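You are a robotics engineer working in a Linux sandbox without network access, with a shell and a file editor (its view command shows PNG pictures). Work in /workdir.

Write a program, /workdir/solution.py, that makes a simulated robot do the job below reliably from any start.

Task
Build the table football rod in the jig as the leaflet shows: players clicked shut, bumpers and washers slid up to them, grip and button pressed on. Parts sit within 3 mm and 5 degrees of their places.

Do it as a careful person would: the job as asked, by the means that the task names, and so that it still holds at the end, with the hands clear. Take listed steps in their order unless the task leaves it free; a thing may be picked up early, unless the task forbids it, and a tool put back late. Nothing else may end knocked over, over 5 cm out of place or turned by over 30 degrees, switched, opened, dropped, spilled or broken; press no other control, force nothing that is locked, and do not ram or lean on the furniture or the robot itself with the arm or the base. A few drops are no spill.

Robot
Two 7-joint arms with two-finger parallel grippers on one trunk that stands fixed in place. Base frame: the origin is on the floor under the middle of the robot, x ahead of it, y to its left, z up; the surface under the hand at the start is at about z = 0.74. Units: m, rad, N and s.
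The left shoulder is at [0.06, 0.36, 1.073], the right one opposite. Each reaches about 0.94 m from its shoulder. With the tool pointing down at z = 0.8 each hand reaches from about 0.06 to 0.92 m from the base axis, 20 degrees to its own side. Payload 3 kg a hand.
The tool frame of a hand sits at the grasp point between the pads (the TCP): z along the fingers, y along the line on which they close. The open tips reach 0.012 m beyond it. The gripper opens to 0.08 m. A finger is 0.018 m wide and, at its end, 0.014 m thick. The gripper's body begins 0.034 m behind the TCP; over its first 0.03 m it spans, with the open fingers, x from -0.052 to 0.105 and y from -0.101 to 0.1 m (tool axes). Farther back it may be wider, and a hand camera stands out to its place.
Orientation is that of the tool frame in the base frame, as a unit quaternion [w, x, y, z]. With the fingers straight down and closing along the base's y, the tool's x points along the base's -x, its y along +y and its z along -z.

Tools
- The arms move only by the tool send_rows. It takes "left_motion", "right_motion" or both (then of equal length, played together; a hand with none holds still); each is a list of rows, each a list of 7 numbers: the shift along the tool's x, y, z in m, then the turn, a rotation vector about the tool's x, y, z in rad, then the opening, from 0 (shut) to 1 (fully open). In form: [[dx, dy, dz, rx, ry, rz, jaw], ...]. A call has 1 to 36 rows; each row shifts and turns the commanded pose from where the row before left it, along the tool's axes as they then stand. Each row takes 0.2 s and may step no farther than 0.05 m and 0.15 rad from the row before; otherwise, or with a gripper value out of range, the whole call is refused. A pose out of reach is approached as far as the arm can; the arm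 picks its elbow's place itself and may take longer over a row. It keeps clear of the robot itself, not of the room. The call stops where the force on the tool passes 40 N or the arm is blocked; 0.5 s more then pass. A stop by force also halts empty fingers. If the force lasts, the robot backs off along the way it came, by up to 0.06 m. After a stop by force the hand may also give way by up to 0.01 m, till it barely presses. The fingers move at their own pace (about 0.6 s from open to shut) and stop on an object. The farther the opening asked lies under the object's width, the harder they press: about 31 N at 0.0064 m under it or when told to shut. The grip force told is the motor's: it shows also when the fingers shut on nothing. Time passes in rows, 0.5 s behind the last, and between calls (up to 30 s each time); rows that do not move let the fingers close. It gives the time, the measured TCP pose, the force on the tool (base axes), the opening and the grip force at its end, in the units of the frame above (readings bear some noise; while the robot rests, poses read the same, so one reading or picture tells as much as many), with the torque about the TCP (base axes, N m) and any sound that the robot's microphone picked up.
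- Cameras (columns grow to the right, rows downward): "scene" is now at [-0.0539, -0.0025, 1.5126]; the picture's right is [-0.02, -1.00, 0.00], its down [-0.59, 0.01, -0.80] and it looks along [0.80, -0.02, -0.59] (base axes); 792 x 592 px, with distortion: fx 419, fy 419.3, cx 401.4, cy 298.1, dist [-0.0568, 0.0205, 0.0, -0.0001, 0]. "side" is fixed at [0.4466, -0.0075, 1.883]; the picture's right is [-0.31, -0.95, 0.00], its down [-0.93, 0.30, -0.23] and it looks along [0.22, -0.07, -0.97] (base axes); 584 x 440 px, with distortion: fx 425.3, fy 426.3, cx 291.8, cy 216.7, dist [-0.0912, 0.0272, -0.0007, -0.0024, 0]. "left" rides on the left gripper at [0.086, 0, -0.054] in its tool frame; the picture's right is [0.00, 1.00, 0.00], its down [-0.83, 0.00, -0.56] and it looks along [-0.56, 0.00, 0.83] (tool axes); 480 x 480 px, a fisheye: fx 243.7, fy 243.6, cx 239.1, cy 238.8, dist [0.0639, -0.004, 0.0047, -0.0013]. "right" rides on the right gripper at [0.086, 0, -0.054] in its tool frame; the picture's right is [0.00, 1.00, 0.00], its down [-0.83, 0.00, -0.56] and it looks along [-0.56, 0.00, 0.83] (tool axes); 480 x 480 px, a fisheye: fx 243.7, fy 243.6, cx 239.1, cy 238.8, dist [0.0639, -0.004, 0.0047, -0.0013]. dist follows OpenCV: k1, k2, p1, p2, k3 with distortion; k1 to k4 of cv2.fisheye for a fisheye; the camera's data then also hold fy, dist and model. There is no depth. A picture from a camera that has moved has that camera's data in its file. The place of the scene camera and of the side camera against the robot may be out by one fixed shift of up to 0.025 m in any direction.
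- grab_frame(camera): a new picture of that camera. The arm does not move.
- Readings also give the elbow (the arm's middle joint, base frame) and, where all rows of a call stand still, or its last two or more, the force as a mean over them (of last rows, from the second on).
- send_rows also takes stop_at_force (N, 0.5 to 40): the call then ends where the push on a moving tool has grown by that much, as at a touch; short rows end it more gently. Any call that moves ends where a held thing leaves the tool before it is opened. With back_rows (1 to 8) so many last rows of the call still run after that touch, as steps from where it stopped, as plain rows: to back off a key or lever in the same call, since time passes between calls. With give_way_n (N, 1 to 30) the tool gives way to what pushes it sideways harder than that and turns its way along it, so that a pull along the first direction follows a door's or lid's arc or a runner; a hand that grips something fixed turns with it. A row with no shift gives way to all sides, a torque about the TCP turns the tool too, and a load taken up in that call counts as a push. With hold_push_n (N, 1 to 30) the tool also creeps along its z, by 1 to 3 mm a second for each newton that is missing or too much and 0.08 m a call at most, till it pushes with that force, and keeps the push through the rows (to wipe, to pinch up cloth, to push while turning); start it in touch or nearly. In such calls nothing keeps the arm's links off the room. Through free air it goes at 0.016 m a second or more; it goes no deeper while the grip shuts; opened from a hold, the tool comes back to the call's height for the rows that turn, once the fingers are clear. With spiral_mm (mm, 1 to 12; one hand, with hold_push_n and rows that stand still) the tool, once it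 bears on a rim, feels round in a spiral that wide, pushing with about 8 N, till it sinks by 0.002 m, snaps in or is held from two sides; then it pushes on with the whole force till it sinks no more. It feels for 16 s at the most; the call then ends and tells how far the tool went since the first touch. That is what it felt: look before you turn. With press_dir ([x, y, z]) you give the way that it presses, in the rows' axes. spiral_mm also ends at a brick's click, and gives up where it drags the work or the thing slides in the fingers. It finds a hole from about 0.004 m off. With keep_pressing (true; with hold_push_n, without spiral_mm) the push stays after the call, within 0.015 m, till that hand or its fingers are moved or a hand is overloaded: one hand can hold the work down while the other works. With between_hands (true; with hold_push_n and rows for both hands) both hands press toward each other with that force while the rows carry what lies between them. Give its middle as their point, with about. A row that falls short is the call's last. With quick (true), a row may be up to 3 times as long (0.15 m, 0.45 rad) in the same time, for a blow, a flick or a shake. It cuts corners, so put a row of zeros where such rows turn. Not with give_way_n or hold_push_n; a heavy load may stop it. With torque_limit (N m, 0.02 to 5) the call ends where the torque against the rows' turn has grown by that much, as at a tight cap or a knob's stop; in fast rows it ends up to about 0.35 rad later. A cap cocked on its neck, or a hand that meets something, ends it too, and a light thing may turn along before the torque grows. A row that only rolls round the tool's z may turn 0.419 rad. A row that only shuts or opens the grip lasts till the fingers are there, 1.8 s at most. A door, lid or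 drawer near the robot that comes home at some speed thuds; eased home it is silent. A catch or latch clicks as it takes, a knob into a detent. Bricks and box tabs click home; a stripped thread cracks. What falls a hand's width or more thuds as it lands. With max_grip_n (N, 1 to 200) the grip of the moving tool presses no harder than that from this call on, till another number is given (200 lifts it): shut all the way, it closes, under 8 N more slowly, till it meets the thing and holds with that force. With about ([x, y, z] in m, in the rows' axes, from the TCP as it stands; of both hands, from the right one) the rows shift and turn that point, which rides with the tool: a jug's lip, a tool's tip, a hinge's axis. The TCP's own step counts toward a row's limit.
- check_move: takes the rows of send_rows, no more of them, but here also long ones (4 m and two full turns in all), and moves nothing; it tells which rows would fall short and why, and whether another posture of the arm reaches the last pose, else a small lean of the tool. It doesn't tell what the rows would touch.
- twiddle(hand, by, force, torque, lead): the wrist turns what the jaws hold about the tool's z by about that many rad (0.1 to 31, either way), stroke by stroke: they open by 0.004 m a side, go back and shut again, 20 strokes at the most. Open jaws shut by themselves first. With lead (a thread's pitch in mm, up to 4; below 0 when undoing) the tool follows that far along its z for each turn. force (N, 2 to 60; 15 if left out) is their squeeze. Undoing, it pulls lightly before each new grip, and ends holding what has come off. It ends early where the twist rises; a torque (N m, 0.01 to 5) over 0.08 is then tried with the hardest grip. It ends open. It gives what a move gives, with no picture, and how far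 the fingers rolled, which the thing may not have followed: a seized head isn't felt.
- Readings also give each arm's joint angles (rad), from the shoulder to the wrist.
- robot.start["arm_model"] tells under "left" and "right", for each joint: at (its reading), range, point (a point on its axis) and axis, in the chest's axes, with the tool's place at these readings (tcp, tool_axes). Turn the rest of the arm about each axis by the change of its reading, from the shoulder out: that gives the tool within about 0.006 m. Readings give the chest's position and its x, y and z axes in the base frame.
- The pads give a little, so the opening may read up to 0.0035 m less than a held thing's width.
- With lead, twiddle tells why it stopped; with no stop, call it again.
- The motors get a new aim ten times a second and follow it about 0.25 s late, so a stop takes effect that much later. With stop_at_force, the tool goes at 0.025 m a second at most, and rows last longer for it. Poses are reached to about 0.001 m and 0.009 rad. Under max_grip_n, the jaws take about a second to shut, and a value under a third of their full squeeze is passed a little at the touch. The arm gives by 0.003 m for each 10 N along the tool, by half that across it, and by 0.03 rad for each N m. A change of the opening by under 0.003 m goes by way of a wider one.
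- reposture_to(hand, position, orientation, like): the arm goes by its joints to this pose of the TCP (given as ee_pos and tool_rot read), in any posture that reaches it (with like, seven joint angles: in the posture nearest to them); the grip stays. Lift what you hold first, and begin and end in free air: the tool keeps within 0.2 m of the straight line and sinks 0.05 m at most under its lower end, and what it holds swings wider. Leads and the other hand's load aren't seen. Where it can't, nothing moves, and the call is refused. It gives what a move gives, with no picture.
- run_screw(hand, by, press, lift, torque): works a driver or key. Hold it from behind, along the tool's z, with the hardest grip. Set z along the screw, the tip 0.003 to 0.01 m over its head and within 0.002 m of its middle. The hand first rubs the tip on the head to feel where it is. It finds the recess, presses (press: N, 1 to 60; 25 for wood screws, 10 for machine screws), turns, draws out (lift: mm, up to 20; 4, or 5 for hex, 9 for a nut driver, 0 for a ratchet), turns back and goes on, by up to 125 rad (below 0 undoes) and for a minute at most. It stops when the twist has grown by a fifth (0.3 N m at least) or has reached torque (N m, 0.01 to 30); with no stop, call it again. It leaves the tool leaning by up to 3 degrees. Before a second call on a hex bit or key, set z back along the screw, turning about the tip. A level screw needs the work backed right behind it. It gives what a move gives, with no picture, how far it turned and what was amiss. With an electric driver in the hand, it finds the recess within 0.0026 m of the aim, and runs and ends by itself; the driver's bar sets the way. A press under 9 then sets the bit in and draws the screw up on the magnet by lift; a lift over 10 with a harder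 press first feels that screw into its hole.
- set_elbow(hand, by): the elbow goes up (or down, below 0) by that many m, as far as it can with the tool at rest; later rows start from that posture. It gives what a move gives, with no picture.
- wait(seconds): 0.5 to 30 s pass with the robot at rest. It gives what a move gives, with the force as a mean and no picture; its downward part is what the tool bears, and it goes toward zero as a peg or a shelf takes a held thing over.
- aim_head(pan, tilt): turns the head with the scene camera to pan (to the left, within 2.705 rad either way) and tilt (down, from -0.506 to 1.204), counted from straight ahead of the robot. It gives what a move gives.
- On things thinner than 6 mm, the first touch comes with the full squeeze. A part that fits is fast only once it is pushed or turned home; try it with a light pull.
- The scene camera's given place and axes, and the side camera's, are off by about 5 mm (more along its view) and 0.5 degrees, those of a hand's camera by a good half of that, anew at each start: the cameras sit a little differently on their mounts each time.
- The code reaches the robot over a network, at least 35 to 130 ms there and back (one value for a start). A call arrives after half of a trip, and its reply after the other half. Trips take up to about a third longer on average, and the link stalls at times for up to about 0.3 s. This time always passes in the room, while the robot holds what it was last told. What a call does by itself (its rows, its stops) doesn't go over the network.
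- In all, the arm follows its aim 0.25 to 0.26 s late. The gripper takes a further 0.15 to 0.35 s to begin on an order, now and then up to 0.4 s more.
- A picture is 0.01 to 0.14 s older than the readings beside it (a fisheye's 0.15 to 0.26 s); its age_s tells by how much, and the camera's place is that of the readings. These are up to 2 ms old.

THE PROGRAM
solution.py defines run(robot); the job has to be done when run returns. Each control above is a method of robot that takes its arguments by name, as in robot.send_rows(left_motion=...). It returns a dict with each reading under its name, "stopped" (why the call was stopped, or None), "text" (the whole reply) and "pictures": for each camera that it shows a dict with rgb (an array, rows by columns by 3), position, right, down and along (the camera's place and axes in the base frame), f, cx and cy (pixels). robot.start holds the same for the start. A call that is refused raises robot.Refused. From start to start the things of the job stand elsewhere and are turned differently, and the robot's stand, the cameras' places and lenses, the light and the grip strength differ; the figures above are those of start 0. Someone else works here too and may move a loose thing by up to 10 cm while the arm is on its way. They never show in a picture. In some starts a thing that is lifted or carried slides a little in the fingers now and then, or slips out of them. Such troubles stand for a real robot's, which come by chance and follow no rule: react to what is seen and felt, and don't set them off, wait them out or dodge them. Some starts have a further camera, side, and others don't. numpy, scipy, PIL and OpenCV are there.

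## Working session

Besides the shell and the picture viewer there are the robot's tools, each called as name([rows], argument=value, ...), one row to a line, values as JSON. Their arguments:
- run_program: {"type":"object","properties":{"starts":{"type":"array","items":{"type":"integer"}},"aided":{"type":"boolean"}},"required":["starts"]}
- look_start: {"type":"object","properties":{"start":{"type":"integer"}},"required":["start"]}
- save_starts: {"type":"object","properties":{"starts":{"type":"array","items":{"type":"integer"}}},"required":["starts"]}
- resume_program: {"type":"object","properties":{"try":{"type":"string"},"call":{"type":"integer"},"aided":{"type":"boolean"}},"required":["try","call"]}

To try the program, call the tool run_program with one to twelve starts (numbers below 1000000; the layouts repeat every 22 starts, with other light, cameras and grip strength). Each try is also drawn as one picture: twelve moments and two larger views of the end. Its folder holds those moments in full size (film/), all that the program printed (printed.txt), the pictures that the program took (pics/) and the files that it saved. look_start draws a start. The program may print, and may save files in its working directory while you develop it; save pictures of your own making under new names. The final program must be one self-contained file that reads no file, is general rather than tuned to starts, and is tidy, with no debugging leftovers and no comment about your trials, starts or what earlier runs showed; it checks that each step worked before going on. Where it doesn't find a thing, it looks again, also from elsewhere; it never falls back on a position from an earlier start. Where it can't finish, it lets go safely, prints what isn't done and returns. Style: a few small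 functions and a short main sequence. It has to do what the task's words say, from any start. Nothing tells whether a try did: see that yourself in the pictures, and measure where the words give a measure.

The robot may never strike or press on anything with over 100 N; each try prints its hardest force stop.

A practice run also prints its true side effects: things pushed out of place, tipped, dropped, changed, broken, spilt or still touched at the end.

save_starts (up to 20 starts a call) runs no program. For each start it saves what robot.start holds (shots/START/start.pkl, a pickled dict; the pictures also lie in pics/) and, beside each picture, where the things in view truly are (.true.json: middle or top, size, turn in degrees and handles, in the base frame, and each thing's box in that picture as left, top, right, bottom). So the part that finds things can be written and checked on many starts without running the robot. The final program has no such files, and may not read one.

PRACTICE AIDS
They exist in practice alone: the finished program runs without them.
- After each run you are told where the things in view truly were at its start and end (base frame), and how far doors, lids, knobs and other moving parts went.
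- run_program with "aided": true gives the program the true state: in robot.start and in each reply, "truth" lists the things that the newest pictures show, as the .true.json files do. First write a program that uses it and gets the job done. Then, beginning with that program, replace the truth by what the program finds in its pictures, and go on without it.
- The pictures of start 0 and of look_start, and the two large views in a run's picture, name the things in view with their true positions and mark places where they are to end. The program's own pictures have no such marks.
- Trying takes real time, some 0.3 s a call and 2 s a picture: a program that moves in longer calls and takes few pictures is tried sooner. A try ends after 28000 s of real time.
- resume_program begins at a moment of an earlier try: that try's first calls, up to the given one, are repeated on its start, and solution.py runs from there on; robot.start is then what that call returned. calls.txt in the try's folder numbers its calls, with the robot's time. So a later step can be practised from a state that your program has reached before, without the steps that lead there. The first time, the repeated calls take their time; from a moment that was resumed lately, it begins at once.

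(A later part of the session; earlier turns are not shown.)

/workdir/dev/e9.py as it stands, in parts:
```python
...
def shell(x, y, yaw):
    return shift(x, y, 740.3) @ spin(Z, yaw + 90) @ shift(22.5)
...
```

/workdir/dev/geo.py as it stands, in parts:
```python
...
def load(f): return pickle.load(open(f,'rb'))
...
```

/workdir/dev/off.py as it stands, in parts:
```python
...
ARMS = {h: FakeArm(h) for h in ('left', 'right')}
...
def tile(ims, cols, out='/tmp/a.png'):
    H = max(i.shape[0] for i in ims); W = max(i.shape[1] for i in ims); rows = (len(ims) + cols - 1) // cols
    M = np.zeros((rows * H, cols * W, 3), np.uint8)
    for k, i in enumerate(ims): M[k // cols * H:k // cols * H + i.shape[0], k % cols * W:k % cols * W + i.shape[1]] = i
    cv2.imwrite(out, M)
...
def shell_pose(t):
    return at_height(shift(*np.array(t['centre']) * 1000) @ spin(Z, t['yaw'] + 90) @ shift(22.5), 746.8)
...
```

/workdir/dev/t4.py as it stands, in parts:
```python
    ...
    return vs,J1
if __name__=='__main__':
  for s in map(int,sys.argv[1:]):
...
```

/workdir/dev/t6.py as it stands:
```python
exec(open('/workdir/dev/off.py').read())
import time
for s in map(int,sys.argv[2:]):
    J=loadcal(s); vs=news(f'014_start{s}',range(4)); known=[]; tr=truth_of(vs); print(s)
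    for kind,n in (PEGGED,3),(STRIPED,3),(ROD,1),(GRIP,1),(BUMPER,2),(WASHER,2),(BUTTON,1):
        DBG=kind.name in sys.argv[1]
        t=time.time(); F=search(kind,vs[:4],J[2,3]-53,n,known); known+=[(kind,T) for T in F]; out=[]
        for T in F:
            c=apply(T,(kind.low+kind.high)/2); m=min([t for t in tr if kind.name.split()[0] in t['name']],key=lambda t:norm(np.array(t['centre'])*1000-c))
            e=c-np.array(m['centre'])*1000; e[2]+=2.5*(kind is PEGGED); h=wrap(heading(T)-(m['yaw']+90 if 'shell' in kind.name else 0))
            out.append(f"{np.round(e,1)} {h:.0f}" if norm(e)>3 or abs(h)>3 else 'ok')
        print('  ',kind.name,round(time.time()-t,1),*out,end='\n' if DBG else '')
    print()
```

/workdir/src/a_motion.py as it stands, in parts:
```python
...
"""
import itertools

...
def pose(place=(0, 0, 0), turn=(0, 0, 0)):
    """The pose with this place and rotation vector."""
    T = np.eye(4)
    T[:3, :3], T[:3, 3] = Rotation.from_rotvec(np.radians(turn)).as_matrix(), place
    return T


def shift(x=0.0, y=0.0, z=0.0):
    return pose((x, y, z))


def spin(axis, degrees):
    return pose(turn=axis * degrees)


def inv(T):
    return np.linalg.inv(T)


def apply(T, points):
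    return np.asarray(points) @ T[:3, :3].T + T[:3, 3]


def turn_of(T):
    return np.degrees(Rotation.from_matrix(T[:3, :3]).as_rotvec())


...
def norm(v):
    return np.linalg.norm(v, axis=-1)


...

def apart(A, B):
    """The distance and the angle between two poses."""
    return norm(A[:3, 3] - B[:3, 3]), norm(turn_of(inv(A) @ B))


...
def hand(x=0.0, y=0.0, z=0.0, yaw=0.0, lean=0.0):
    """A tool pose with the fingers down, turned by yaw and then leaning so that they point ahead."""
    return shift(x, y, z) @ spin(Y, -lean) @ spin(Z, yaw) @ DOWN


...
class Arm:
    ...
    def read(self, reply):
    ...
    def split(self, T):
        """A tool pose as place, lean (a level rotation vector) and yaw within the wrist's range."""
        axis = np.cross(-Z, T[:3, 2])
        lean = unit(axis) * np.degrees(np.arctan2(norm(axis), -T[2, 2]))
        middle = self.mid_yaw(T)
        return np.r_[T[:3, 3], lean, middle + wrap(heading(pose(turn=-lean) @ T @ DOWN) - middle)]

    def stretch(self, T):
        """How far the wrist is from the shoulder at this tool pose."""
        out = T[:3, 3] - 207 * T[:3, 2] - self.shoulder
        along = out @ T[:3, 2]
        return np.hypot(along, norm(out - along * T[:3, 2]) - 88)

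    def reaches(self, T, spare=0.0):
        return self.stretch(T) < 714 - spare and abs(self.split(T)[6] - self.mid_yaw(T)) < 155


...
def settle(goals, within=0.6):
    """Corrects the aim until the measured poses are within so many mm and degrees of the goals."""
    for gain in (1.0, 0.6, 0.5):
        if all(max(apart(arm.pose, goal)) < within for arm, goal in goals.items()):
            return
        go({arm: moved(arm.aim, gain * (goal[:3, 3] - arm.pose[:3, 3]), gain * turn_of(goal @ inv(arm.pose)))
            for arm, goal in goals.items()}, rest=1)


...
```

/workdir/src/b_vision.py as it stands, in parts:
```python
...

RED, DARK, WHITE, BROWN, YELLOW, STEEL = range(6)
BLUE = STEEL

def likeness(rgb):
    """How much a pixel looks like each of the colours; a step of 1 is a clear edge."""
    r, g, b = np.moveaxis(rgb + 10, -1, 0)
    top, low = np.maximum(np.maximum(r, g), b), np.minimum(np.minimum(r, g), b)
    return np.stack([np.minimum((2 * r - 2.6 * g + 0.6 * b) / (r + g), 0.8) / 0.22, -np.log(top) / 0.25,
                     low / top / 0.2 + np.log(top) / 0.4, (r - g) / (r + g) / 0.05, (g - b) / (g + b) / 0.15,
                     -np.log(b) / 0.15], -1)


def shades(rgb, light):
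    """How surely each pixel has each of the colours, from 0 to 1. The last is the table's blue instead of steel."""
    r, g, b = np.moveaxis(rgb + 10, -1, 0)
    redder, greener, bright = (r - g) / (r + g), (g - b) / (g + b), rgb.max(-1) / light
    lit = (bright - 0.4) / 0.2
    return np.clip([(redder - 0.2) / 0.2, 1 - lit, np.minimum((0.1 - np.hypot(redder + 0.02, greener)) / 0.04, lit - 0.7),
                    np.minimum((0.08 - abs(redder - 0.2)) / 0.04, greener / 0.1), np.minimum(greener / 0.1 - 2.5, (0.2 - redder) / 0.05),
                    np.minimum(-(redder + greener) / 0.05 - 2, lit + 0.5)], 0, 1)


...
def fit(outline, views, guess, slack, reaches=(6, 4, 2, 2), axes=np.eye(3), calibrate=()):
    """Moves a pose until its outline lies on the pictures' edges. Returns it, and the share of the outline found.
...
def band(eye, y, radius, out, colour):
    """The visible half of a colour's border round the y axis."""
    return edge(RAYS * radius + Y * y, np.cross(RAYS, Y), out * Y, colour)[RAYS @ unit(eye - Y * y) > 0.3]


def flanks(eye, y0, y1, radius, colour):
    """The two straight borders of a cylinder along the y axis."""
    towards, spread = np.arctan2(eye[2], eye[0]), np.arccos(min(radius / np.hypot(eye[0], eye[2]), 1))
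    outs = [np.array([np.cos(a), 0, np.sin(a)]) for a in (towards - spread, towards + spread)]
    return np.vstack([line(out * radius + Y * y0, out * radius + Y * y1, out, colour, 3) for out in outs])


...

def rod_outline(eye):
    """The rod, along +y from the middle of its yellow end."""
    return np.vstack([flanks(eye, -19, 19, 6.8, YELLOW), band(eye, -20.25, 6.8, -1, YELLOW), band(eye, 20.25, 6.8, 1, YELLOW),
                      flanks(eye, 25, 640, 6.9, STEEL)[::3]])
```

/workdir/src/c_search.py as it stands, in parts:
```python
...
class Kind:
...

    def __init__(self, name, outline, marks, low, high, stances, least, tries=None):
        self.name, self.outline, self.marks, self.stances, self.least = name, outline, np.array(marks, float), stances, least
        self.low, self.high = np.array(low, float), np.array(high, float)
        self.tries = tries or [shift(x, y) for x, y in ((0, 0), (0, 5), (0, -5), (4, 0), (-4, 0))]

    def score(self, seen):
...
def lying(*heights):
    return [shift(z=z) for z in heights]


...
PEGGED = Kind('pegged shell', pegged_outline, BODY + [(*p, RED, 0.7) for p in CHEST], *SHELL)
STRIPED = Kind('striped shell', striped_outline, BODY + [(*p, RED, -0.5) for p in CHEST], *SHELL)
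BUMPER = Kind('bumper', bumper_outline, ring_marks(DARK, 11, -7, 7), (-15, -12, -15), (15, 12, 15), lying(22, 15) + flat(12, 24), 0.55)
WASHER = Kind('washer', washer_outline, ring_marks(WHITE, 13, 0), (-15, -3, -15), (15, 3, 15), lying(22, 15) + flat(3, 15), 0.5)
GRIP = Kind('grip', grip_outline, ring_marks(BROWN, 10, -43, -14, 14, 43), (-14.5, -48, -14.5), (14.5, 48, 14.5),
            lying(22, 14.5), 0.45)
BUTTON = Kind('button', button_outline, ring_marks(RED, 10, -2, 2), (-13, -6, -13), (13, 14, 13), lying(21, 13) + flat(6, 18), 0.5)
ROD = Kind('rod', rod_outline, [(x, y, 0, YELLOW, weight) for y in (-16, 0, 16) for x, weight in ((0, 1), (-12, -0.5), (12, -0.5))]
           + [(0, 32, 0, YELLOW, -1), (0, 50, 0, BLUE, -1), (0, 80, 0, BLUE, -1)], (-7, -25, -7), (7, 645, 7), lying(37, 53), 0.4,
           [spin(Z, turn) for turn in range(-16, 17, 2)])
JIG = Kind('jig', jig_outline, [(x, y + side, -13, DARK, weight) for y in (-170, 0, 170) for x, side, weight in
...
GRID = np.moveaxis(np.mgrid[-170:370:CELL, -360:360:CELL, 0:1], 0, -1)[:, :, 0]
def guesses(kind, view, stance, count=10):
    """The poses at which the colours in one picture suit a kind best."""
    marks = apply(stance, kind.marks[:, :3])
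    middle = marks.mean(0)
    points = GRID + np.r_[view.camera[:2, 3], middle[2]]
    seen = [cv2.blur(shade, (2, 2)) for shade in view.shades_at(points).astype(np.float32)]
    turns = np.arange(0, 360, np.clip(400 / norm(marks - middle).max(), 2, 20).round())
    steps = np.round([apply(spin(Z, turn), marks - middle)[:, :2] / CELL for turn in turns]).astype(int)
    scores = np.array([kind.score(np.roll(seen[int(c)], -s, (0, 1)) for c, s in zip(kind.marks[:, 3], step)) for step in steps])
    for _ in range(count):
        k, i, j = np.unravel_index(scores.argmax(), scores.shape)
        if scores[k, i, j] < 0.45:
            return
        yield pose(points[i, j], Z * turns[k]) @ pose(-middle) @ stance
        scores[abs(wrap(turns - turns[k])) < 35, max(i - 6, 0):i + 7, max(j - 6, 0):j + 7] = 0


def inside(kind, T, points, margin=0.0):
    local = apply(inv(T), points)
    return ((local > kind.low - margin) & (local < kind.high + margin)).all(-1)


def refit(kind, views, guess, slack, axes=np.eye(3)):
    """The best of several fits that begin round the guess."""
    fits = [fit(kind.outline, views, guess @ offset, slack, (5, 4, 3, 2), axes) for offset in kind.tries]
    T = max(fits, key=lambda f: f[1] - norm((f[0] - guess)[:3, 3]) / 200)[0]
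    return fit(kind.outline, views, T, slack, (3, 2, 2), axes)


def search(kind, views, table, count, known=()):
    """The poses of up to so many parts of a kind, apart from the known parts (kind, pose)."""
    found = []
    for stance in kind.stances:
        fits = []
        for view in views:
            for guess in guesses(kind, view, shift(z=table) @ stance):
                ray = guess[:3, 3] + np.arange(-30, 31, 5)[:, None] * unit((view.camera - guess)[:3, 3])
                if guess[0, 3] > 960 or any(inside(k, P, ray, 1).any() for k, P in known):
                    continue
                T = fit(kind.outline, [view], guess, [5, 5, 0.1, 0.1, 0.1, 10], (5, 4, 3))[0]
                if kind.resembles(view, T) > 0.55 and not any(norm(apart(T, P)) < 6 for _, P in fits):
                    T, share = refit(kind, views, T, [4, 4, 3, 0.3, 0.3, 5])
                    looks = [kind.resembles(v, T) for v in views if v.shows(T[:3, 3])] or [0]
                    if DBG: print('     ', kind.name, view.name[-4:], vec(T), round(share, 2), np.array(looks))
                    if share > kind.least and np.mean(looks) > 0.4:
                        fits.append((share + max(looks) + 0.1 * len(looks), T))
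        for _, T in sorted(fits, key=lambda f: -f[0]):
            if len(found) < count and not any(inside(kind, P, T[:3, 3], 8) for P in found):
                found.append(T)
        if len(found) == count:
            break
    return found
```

View /tmp/a.png

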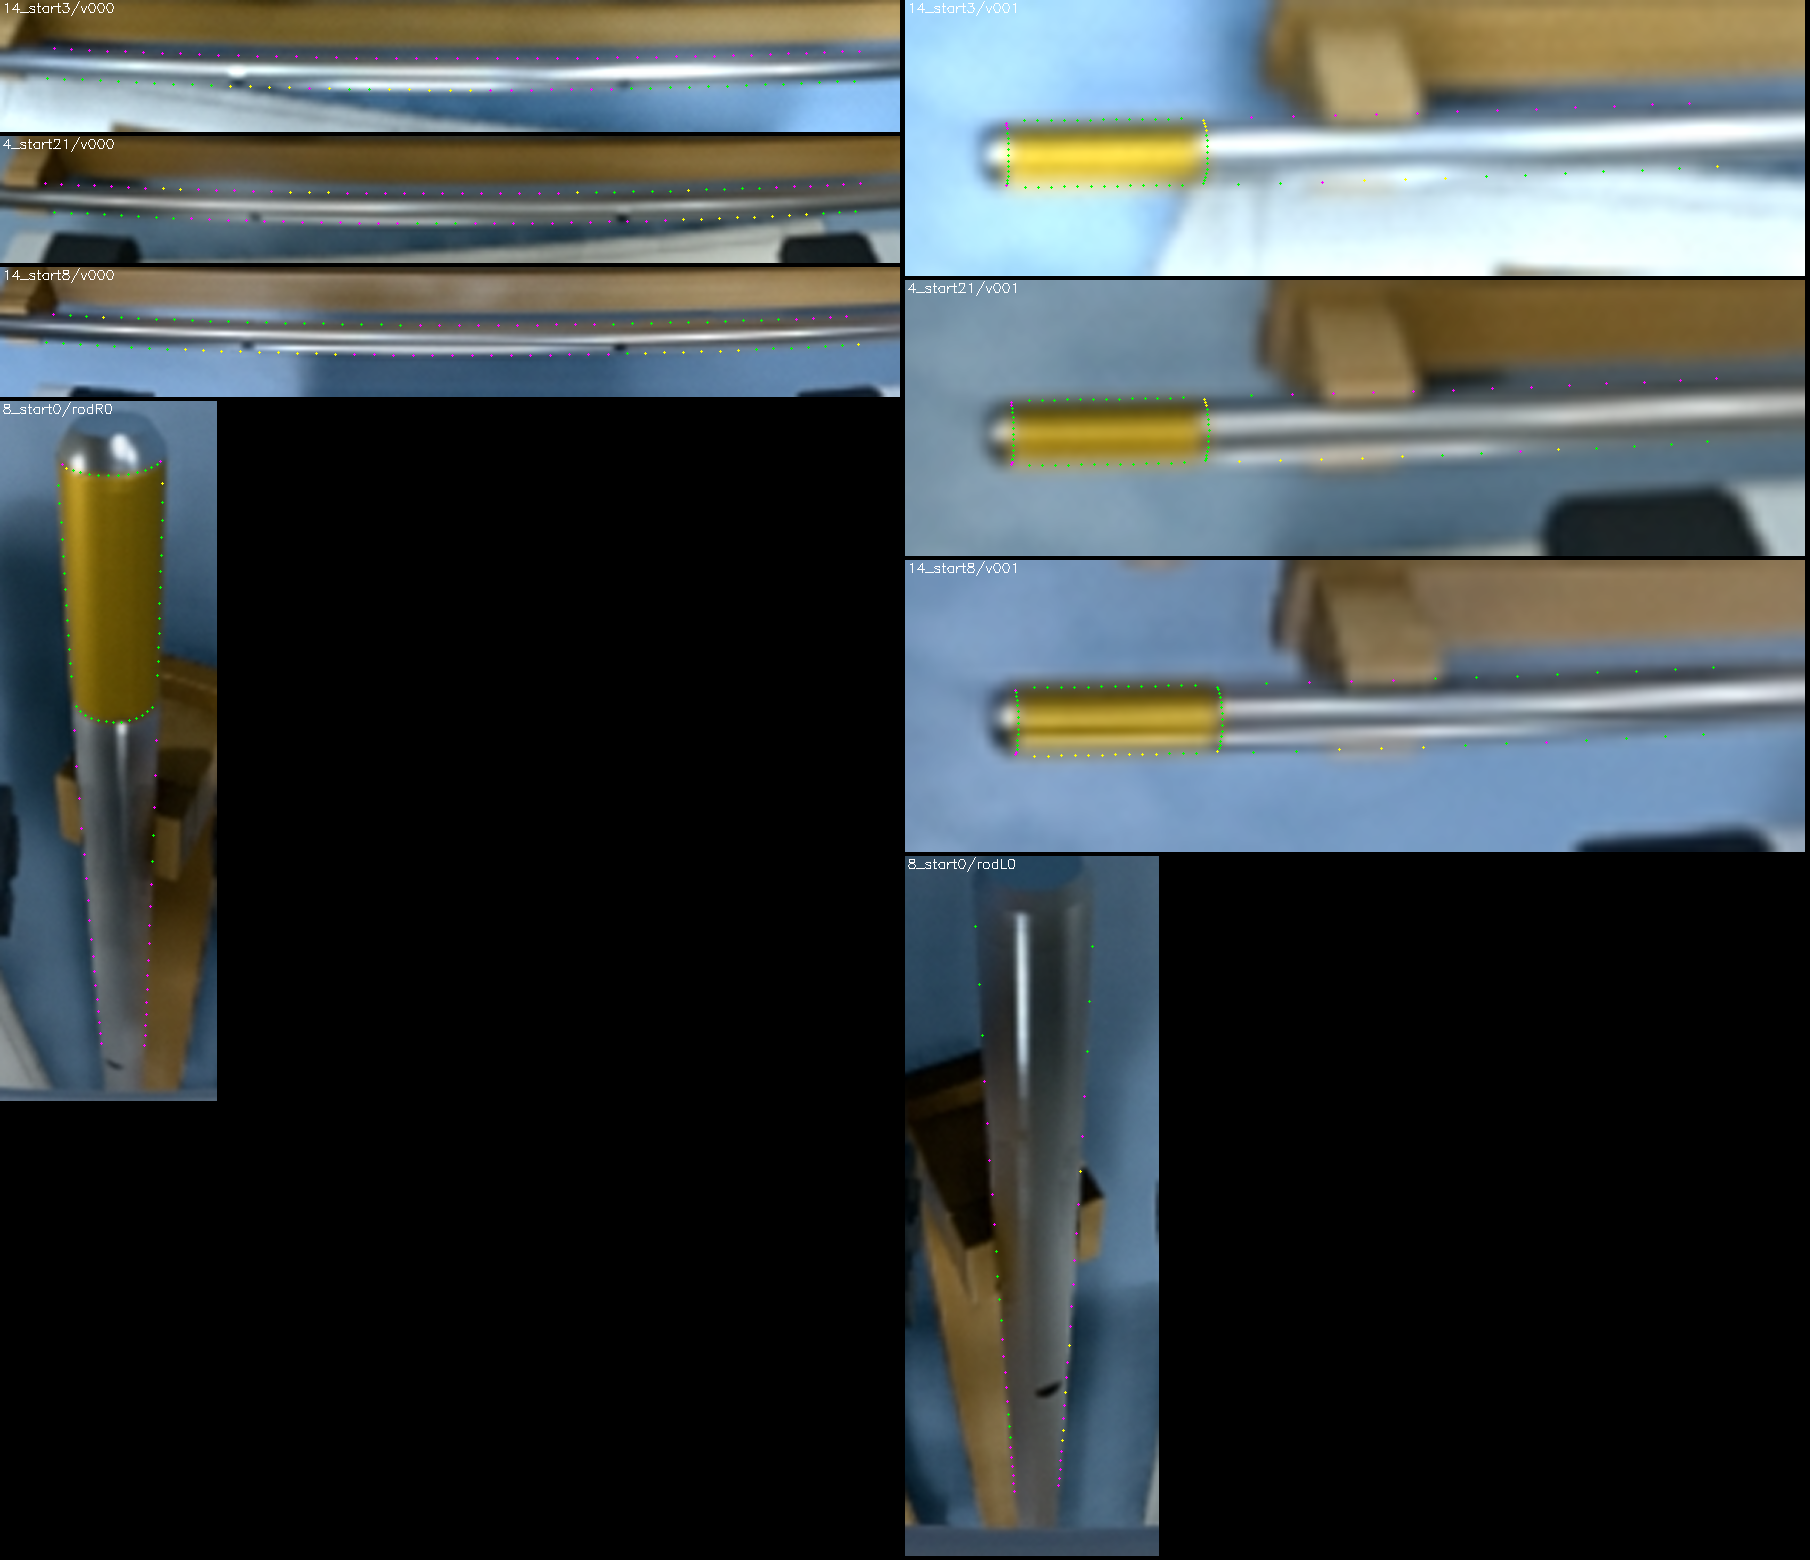

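```bash
cd /workdir; python3 - <<'EOF'
b=open('src/b_vision.py').read()
i=b.index('def rod_outline')
b=b[:i]+'''def rod_outline(eye):
    """The rod's yellow band, from its middle; the rod runs along +y."""
    return np.vstack([flanks(eye, -19, 19, 6.8, YELLOW), band(eye, -20.25, 6.8, -1, YELLOW), band(eye, 20.25, 6.8, 1, YELLOW)])


'''
b=b.replace('''YELLOW, STEEL = range(6)
BLUE = STEEL''','''YELLOW, BLUE = range(6)''')
b=b.replace('''(g - b) / (g + b) / 0.15,
                     -np.log(b) / 0.15], -1)''','''(g - b) / (g + b) / 0.15], -1)''')
b=b.replace(''' The last is the table's blue instead of steel.''','')
open('src/b_vision.py','w').write(b)
c=open('src/c_search.py').read()
c=c.replace('''lying(37, 53), 0.4,
           [spin(Z, turn) for turn in range(-16, 17, 2)])''','''lying(37, 53), 0.55)''')
c=c.replace(", tries=None","").replace('''        self.tries = tries or [shift(x, y) for x, y in ((0, 0), (0, 5), (0, -5), (4, 0), (-4, 0))]
''','')
c=c.replace("guess @ offset, slack, (5, 4, 3, 2), axes) for offset in kind.tries]","guess @ shift(x, y), slack, (5, 4, 3, 2), axes) for x, y in ((0, 0), (2, 5), (-2, -5))]")
c=c.replace('''                if guess[0, 3] > 960 or any(inside(k, P, ray, 1).any() for k, P in known):''','''                sure = [(kind, P) for worth, P in fits if worth > kind.least + 1.2]
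                if guess[0, 3] > 960 or any(inside(k, P, ray, 1).any() for k, P in [*known, *sure]):''')
c=c.replace(" and not any(norm(apart(T, P)) < 6 for _, P in fits):",":")
c=c.replace("fits.append((share + max(looks) + 0.1 * len(looks), T))","fits.append((share + max(looks) + 0.05 * len(looks), T))")
open('src/c_search.py','w').write(c)
EOF
cd dev; python3 t6.py x 7 9 3 >/tmp/o1 & python3 t6.py x 8 12 21 > /tmp/o2; wait; cat /tmp/o1 /tmp/o2
```

```text
7
   pegged shell 2.2 ok ok ok   striped shell 4.7 ok ok ok   rod 1.4 [11.2 -2.1  1.1] -2   grip 1.7 ok   bumper 1.5 ok ok   washer 6.7 ok   button 0.3 ok
9
   pegged shell 2.8 ok ok ok   striped shell 3.8 ok ok ok   rod 0.8 ok   grip 2.4 ok   bumper 1.7 ok ok   washer 6.4 ok   button 0.3 ok
3
   pegged shell 2.1 ok ok ok   striped shell 3.4 ok ok ok   rod 1.7 [10.5 -0.1 -3.8] -1   grip 1.6 ok   bumper 1.6 ok ok   washer 1.5 ok ok   button 0.4 ok
8
   pegged shell 2.7 ok ok ok   striped shell 3.9 ok ok ok   rod 1.5 ok   grip 1.4 ok   bumper 1.5 ok ok   washer 1.4 ok ok   button 0.3 ok
12
   pegged shell 2.7 ok ok ok   striped shell 4.0 ok ok ok   rod 0.9 [ 7.3 -1.  -2.4] -1   grip 1.4 ok   bumper 3.1 ok ok   washer 1.3 ok ok   button 0.3 ok
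21
   pegged shell 2.6 ok ok ok   striped shell 4.3 ok ok ok   rod 1.1 [ 6.3 -0.8 -1.8] -1   grip 2.0 ok   bumper 1.5 ok ok   washer 1.6 ok ok   button 0.3 ok
```

```bash
cd /workdir; python3 - <<'EOF'
c=open('src/c_search.py').read()
c=c.replace('''    turns = np.arange(''','''    table = np.argwhere(cv2.blur(seen[BLUE], (5, 5)) > 0.9)[:, ::-1]
    if len(table) == 0:
        return
    table = cv2.fillConvexPoly(np.zeros(GRID.shape[:2], np.float32), cv2.convexHull(table), 1)
    turns = np.arange(''')
c=c.replace("for c, s in zip(kind.marks[:, 3], step)) for step in steps])","for c, s in zip(kind.marks[:, 3], step)) for step in steps]) * table")
open('src/c_search.py','w').write(c)
EOF
cd dev; python3 t6.py x 7 9 3 >/tmp/o1 & python3 t6.py x 8 12 21 > /tmp/o2; wait; cat /tmp/o1 /tmp/o2
```

```text
7
   pegged shell 2.2 ok ok ok   striped shell 4.2 ok ok ok   rod 1.4 [11.2 -2.1  1.1] -2   grip 1.3 ok   bumper 0.7 ok ok   washer 0.6 ok ok   button 0.3 ok
9
   pegged shell 2.6 ok ok ok   striped shell 3.4 ok ok ok   rod 0.8 ok   grip 2.2 ok   bumper 0.8 ok ok   washer 0.3 ok ok   button 0.3 ok
3
   pegged shell 1.8 ok ok ok   striped shell 3.2 ok ok ok   rod 1.5 [10.5 -0.1 -3.8] -1   grip 1.4 ok   bumper 0.6 ok ok   washer 0.3 ok ok   button 0.3 ok
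8
   pegged shell 2.7 ok ok ok   striped shell 3.9 ok ok ok   rod 1.4 ok   grip 1.2 ok   bumper 0.6 ok ok   washer 0.3 ok ok   button 0.3 ok
12
   pegged shell 2.5 ok ok ok   striped shell 3.6 ok ok ok   rod 0.9 [ 7.3 -1.  -2.4] -1   grip 1.1 ok   bumper 0.8 ok [-0.9 -0.8  1.4] 97   washer 0.3 ok ok   button 0.3 ok
21
   pegged shell 2.3 ok ok ok   striped shell 3.9 ok ok ok   rod 1.0 [ 6.3 -0.8 -1.8] -1   grip 1.3 ok   bumper 0.7 ok ok   washer 0.4 ok ok   button 0.4 ok
```

```bash
cd /workdir
python3 - <<'EOF'
c=open('src/c_search.py').read()
c=c.replace('''                sure = [(kind, P) for worth, P in fits if worth > kind.least + 1.2]
                if guess[0, 3] > 960 or any(inside(k, P, ray, 1).any() for k, P in [*known, *sure]):''','''                if guess[0, 3] > 960 or any(inside(k, P, ray, 1).any() for k, P in known) or any(close(guess, P, 10, 20) for _, P in fits):''')
open('src/c_search.py','w').write(c)
a=open('src/a_motion.py').read()
a=a.replace('''def apart(A, B):
    """The distance and the angle between two poses."""
    return norm(A[:3, 3] - B[:3, 3]), norm(turn_of(inv(A) @ B))
''','''def close(A, B, distance, angle):
    return norm((A - B)[:3, 3]) < distance and norm(turn_of(inv(A) @ B)) < angle
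''').replace("max(apart(arm.pose, goal)) < within","close(arm.pose, goal, within, within)")
open('src/a_motion.py','w').write(a)
EOF
cat > src/d_plan.py <<'EOF'
# ---------------------------------------------------------------- room for the gripper

FIXTURES = [((-100, -235, -53), (52, 235, -41)), ((-189, -200, -53), (-151, 200, -45)), ((82, -272, -53), (108, 272, -41)),
            *(((82, y - 10, -53), (108, y + 10, -14)) for y in (-256, 256)), *(((-92, y - 19, -53), (41, y + 19, -13)) for y in (-170, 0, 170))]


def patch(xs, ys, zs, spacing=4):
    """Points on a slope that spans xs and runs from (ys[0], zs[0]) to (ys[1], zs[1])."""
    count = int(np.hypot(ys[1] - ys[0], zs[1] - zs[0]) / spacing) + 2
    return np.array([(x, y, z) for x in np.linspace(*xs, int((xs[1] - xs[0]) / spacing) + 2)
                     for y, z in zip(np.linspace(*ys, count), np.linspace(*zs, count))])


FINGER = np.vstack([patch((-9.5, 9.5), ys, zs) for ys, zs in (((0, 14), (12, 12)), ((14, 21), (12, -12)), ((21, 31), (-12, -28)))])
PALM = np.vstack([patch((-23, 23), (-102, 102), (-33, -33), 6), patch((-34, 34), (-102, 102), (-42, -42), 8),
                  patch((-54, 106), (-40, 40), (-43, -43), 8)])


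class Relief:
    """The height of the table, the fixtures and some parts (kind, pose), with a margin round each."""

    def __init__(self, jig, parts):
        self.table = jig[2, 3] - 53
        self.heights = np.full((1200, 2400), self.table, np.float32)
        blocks = [(jig, low, high) for low, high in FIXTURES] + [(T, kind.low, kind.high) for kind, T in parts]
        for corners in sorted((apply(T, list(itertools.product(*zip(low, high)))) for T, low, high in blocks), key=lambda c: c[:, 2].max()):
            hull = cv2.convexHull(np.round(corners[:, 1::-1] + [1200, 0]).astype(np.int32))
            cv2.fillConvexPoly(self.heights, hull, corners[:, 2].max())
            cv2.polylines(self.heights, [hull], True, corners[:, 2].max(), 2)

    def under(self, points):
        return self.heights[np.clip(points[..., 0] + 0.5, 0, 1199).astype(int), np.clip(points[..., 1] + 1200.5, 0, 2399).astype(int)]

    def admits(self, arm, tool, opening):
        """Whether the arm reaches this pose and the gripper can come straight down to it."""
        finger = FINGER + Y * opening / 2
        points = apply(tool, np.vstack([finger, finger * [1, -1, 1], PALM]))
        return arm.stretch(tool) < 714 and (points[:, 2] > self.under(points) - 0.5).all() and arm.reaches(tool)


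# ---------------------------------------------------------------- ways to hold and move a part

Grasp = namedtuple('Grasp', 'cost tool width opening seats')
Hop = namedtuple('Hop', 'cost arm grasp start end')


def shell_grasps(seating):
    """Across the torso at the place that leaves room in the jig, or across another limb only to move the shell."""
    return [Grasp(cost + abs(tilt) / 10 + yaw / 180 + (16 - room) / 4, hand(x, 0, abs(tilt) / 6 - 5.2, yaw, tilt) @ shift(z=-12), width,
                  width + room, cost == 0)
            for cost, x, width in ((0, seating, 34), (3, -34, 28), (4, 6, 34), (6, -78, 22), (7, 29, 23))
            for room in (16, 8) for yaw in (0, 180) for tilt in (0, 12, -12, 24, -24)]


def ring_grasps(along, width):
    return [Grasp(2 * (yaw < 0) + abs(pitch) / 5, shift(y=along) @ spin(X, pitch) @ hand(0, 0, 5.3, yaw), width, 46, True)
            for yaw in (90, -90) for pitch in (0, 15, -15)]


GRASPS = {PEGGED: shell_grasps(-12), STRIPED: shell_grasps(-19.5), BUMPER: ring_grasps(0, 30), WASHER: ring_grasps(-5, 30),
          GRIP: ring_grasps(15, 29), BUTTON: ring_grasps(-3.5, 26)}
ROLLS = [spin(Y, roll) for roll in (0, -6, 6, -12, 12, -18, 18, -25, 25)]


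def holds(relief, arms, kind, path, turns=(0,)):
    """The hops, cheapest first, whose gripper has room at each pose of a part's path. Round parts may be held rolled."""
    rolls = [np.eye(4)] if kind in (PEGGED, STRIPED) else ROLLS
    found = []
    for arm, grasp in itertools.product(arms, GRASPS[kind]):
        for (k, roll), turn in itertools.product(enumerate(rolls), turns):
            poses = [T @ spin(Z, turn) @ roll for T in path]
            if all(relief.admits(arm, T @ grasp.tool, grasp.opening) for T in poses):
                found.append(Hop(grasp.cost + k / 4 + max(arm.stretch(poses[-1] @ grasp.tool) - 680, 0) / 15, arm, grasp, poses[0], poses[-1]))
                break
    return sorted(found, key=lambda hop: hop.cost)


def cheapest(takes, puts):
    """The best hop that takes a part and puts it down with one arm and one grasp, or None."""
    hops = [put._replace(cost=take.cost + put.cost, start=take.start) for take in takes for put in puts
            if take.arm is put.arm and take.grasp is put.grasp]
    return min(hops, key=lambda hop: hop.cost, default=None)
EOF
sed -i 's/^import itertools$/import itertools\nfrom collections import namedtuple/' src/a_motion.py
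cat > dev/lay.py <<'EOF'
import json
KN={'pegged':PEGGED,'striped':STRIPED,'rubber':BUMPER,'nylon':WASHER,'wooden':GRIP,'end':BUTTON,'steel':ROD}
def layout(n):
    th={}
    for f in glob.glob(f'/workdir/shots/{n}/pics/*.true.json'):
        for t in json.load(open(f))['things']: th[(t['name'],tuple(t['centre']))]=t
    parts=[]
    for t in th.values():
        k=KN.get(t['name'].split()[0]); c=np.array(t['centre'])*1000
        if k is None: continue
        if k is ROD: J=shift(810.2,c[1],793.3)
        parts.append((k,shell_pose(t) if k in (PEGGED,STRIPED) else pose(c)@shift(y={ROD:-310,BUTTON:-4}.get(k,0))))
    return J,parts
EOF
cat > dev/t8.py <<'EOF'
exec(open('/workdir/dev/off.py').read()); exec(open('/workdir/dev/lay.py').read())
import time
arms=list(ARMS.values())
for n in range(22):
    J,parts=layout(n); out=[]; t=time.time()
    done=[(PEGGED,J@shift(0,y,-6.5)) for y in (-170,0,170)]+[(ROD,J@shift(0,-310,0))]+[(STRIPED,J@shift(0,y,6.5)) for y in (-170,0,170)]
    for k,T in parts:
        if k is PEGGED: others=[p for p in parts if p[1] is not T]
        elif k is STRIPED: others=[p for p in parts if p[1] is not T and p[0] not in (PEGGED,ROD)]+done
        elif k is ROD: continue
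        else: others=[p for p in parts if p[1] is not T and p[0] not in (PEGGED,ROD,STRIPED)]+done
        H=holds(Relief(J,others),arms,k,[T])
        s=f'{k.name[:3]}:'+(f'{H[0].cost:.1f}' if H else 'NONE')
        if not H or H[0].cost>1.2:
            H=holds(Relief(J,[p for p in parts if p[1] is not T]),arms,k,[T])
            out.append(s+f'({H[0].cost:.1f})' if H else s+'(NONE)')
    print(n,len(parts),*out,round(time.time()-t,1))
for y0 in -180,-130,70:
    J=shift(810.2,y0,793.3); done=[(PEGGED,J@shift(0,y,-6.5)) for y in (-170,0,170)]+[(ROD,J@shift(0,-310,0))]
    for y in -170,0,170:
        print(y0,y,[(a.name[0],[round(h.cost,1) for h in holds(Relief(J,o),[a],k,[J@shift(0,y,z)]) if h.grasp.seats][:2]) for k,z,o in ((PEGGED,-6.5,[]),(STRIPED,6.5,done)) for a in arms])
EOF
cd dev; python3 t8.py 2>&1 | sed 's/np.float64//g'
```

```text
0 13 str:5.4(0.0) str:1.6(1.6) 0.2
1 13 peg:2.1(2.1) str:2.0(2.0) str:8.3(1.7) 0.2
2 13 peg:1.8(1.8) str:NONE(NONE) 0.1
3 13 str:NONE(0.0) 0.1
4 13 str:6.0(2.0) 0.1
5 13 str:1.2(0.0) 0.1
6 13 0.1
7 13 peg:7.0(7.0) 0.1
8 13 peg:3.0(3.0) peg:1.4(1.4) str:7.2(1.2) 0.2
9 13 0.1
10 13 peg:5.0(5.0) 0.1
11 13 str:NONE(9.2) 0.1
12 13 peg:7.6(7.6) 0.1
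13 13 str:NONE(0.5) 0.1
14 13 peg:7.2(7.2) str:NONE(1.7) 0.1
15 13 str:3.2(3.2) str:4.2(0.0) 0.2
16 13 peg:3.1(3.1) str:9.2(2.1) 0.1
17 13 peg:3.0(3.0) 0.1
18 13 peg:1.4(1.4) str:7.2(0.5) 0.1
19 13 str:2.4(0.0) str:4.2(0.0) 0.2
20 13 str:11.6(11.6) str:3.4(1.0) 0.1
21 13 str:NONE(NONE) str:1.6(1.6) 0.1
-180 -170 [('l', []), ('r', [0.0, 1.0]), ('l', []), ('r', [0.0, 1.0])]
-180 0 [('l', []), ('r', [0.0, 1.0]), ('l', []), ('r', [0.0, 1.0])]
-180 170 [('l', [2.4, (2.8)]), ('r', [(2.2), 2.4]), ('l', [(2.3), 2.4]), ('r', [(1.7), 2.4])]
-130 -170 [('l', []), ('r', [0.0, 1.0]), ('l', []), ('r', [0.0, 1.0])]
-130 0 [('l', []), ('r', [(0.6), 1.2]), ('l', []), ('r', [(0.0), (1.0)])]
-130 170 [('l', [(1.4), (2.4)]), ('r', [(3.1), (4.1)]), ('l', [1.2, (2.1)]), ('r', [(2.5), (3.3)])]
70 -170 [('l', []), ('r', [1.2, (1.2)]), ('l', [(4.7), (5.7)]), ('r', [(0.7), 1.2])]
70 0 [('l', [1.2, (1.9)]), ('r', [(4.1), (5.1)]), ('l', [1.2, (1.4)]), ('r', [(3.5), (4.5)])]
70 170 [('l', [0.0, 1.0]), ('r', []), ('l', [0.0, 1.0]), ('r', [])]
```

```bash
cd /workdir/dev; cat > t9.py <<'EOF'
exec(open('/workdir/dev/off.py').read()); exec(open('/workdir/dev/lay.py').read())
def show(J,parts,name=''):
    R=Relief(J,parts); im=np.clip((R.heights[490:940,420:1850]-R.table)*5,0,255).astype(np.uint8); im=cv2.applyColorMap(im,cv2.COLORMAP_JET)
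    for k,T in parts:
        if 'shell' in k.name: p=apply(T,[29,0,0]); cv2.circle(im,(int(p[1]+780),int(p[0]-490)),9,(255,255,255) if k is STRIPED else (0,0,255),-1)
    im=cv2.resize(im[::-1,::-1],None,fx=.62,fy=.62,interpolation=cv2.INTER_AREA); cv2.putText(im,name,(5,25),0,.8,(255,255,255),2); return im
if __name__=='__main__': tile([show(*layout(n),str(n)) for n in (2,7,11,12,14,20,21,13)],2)
EOF
python3 t9.py
```

```text
(no output)
```

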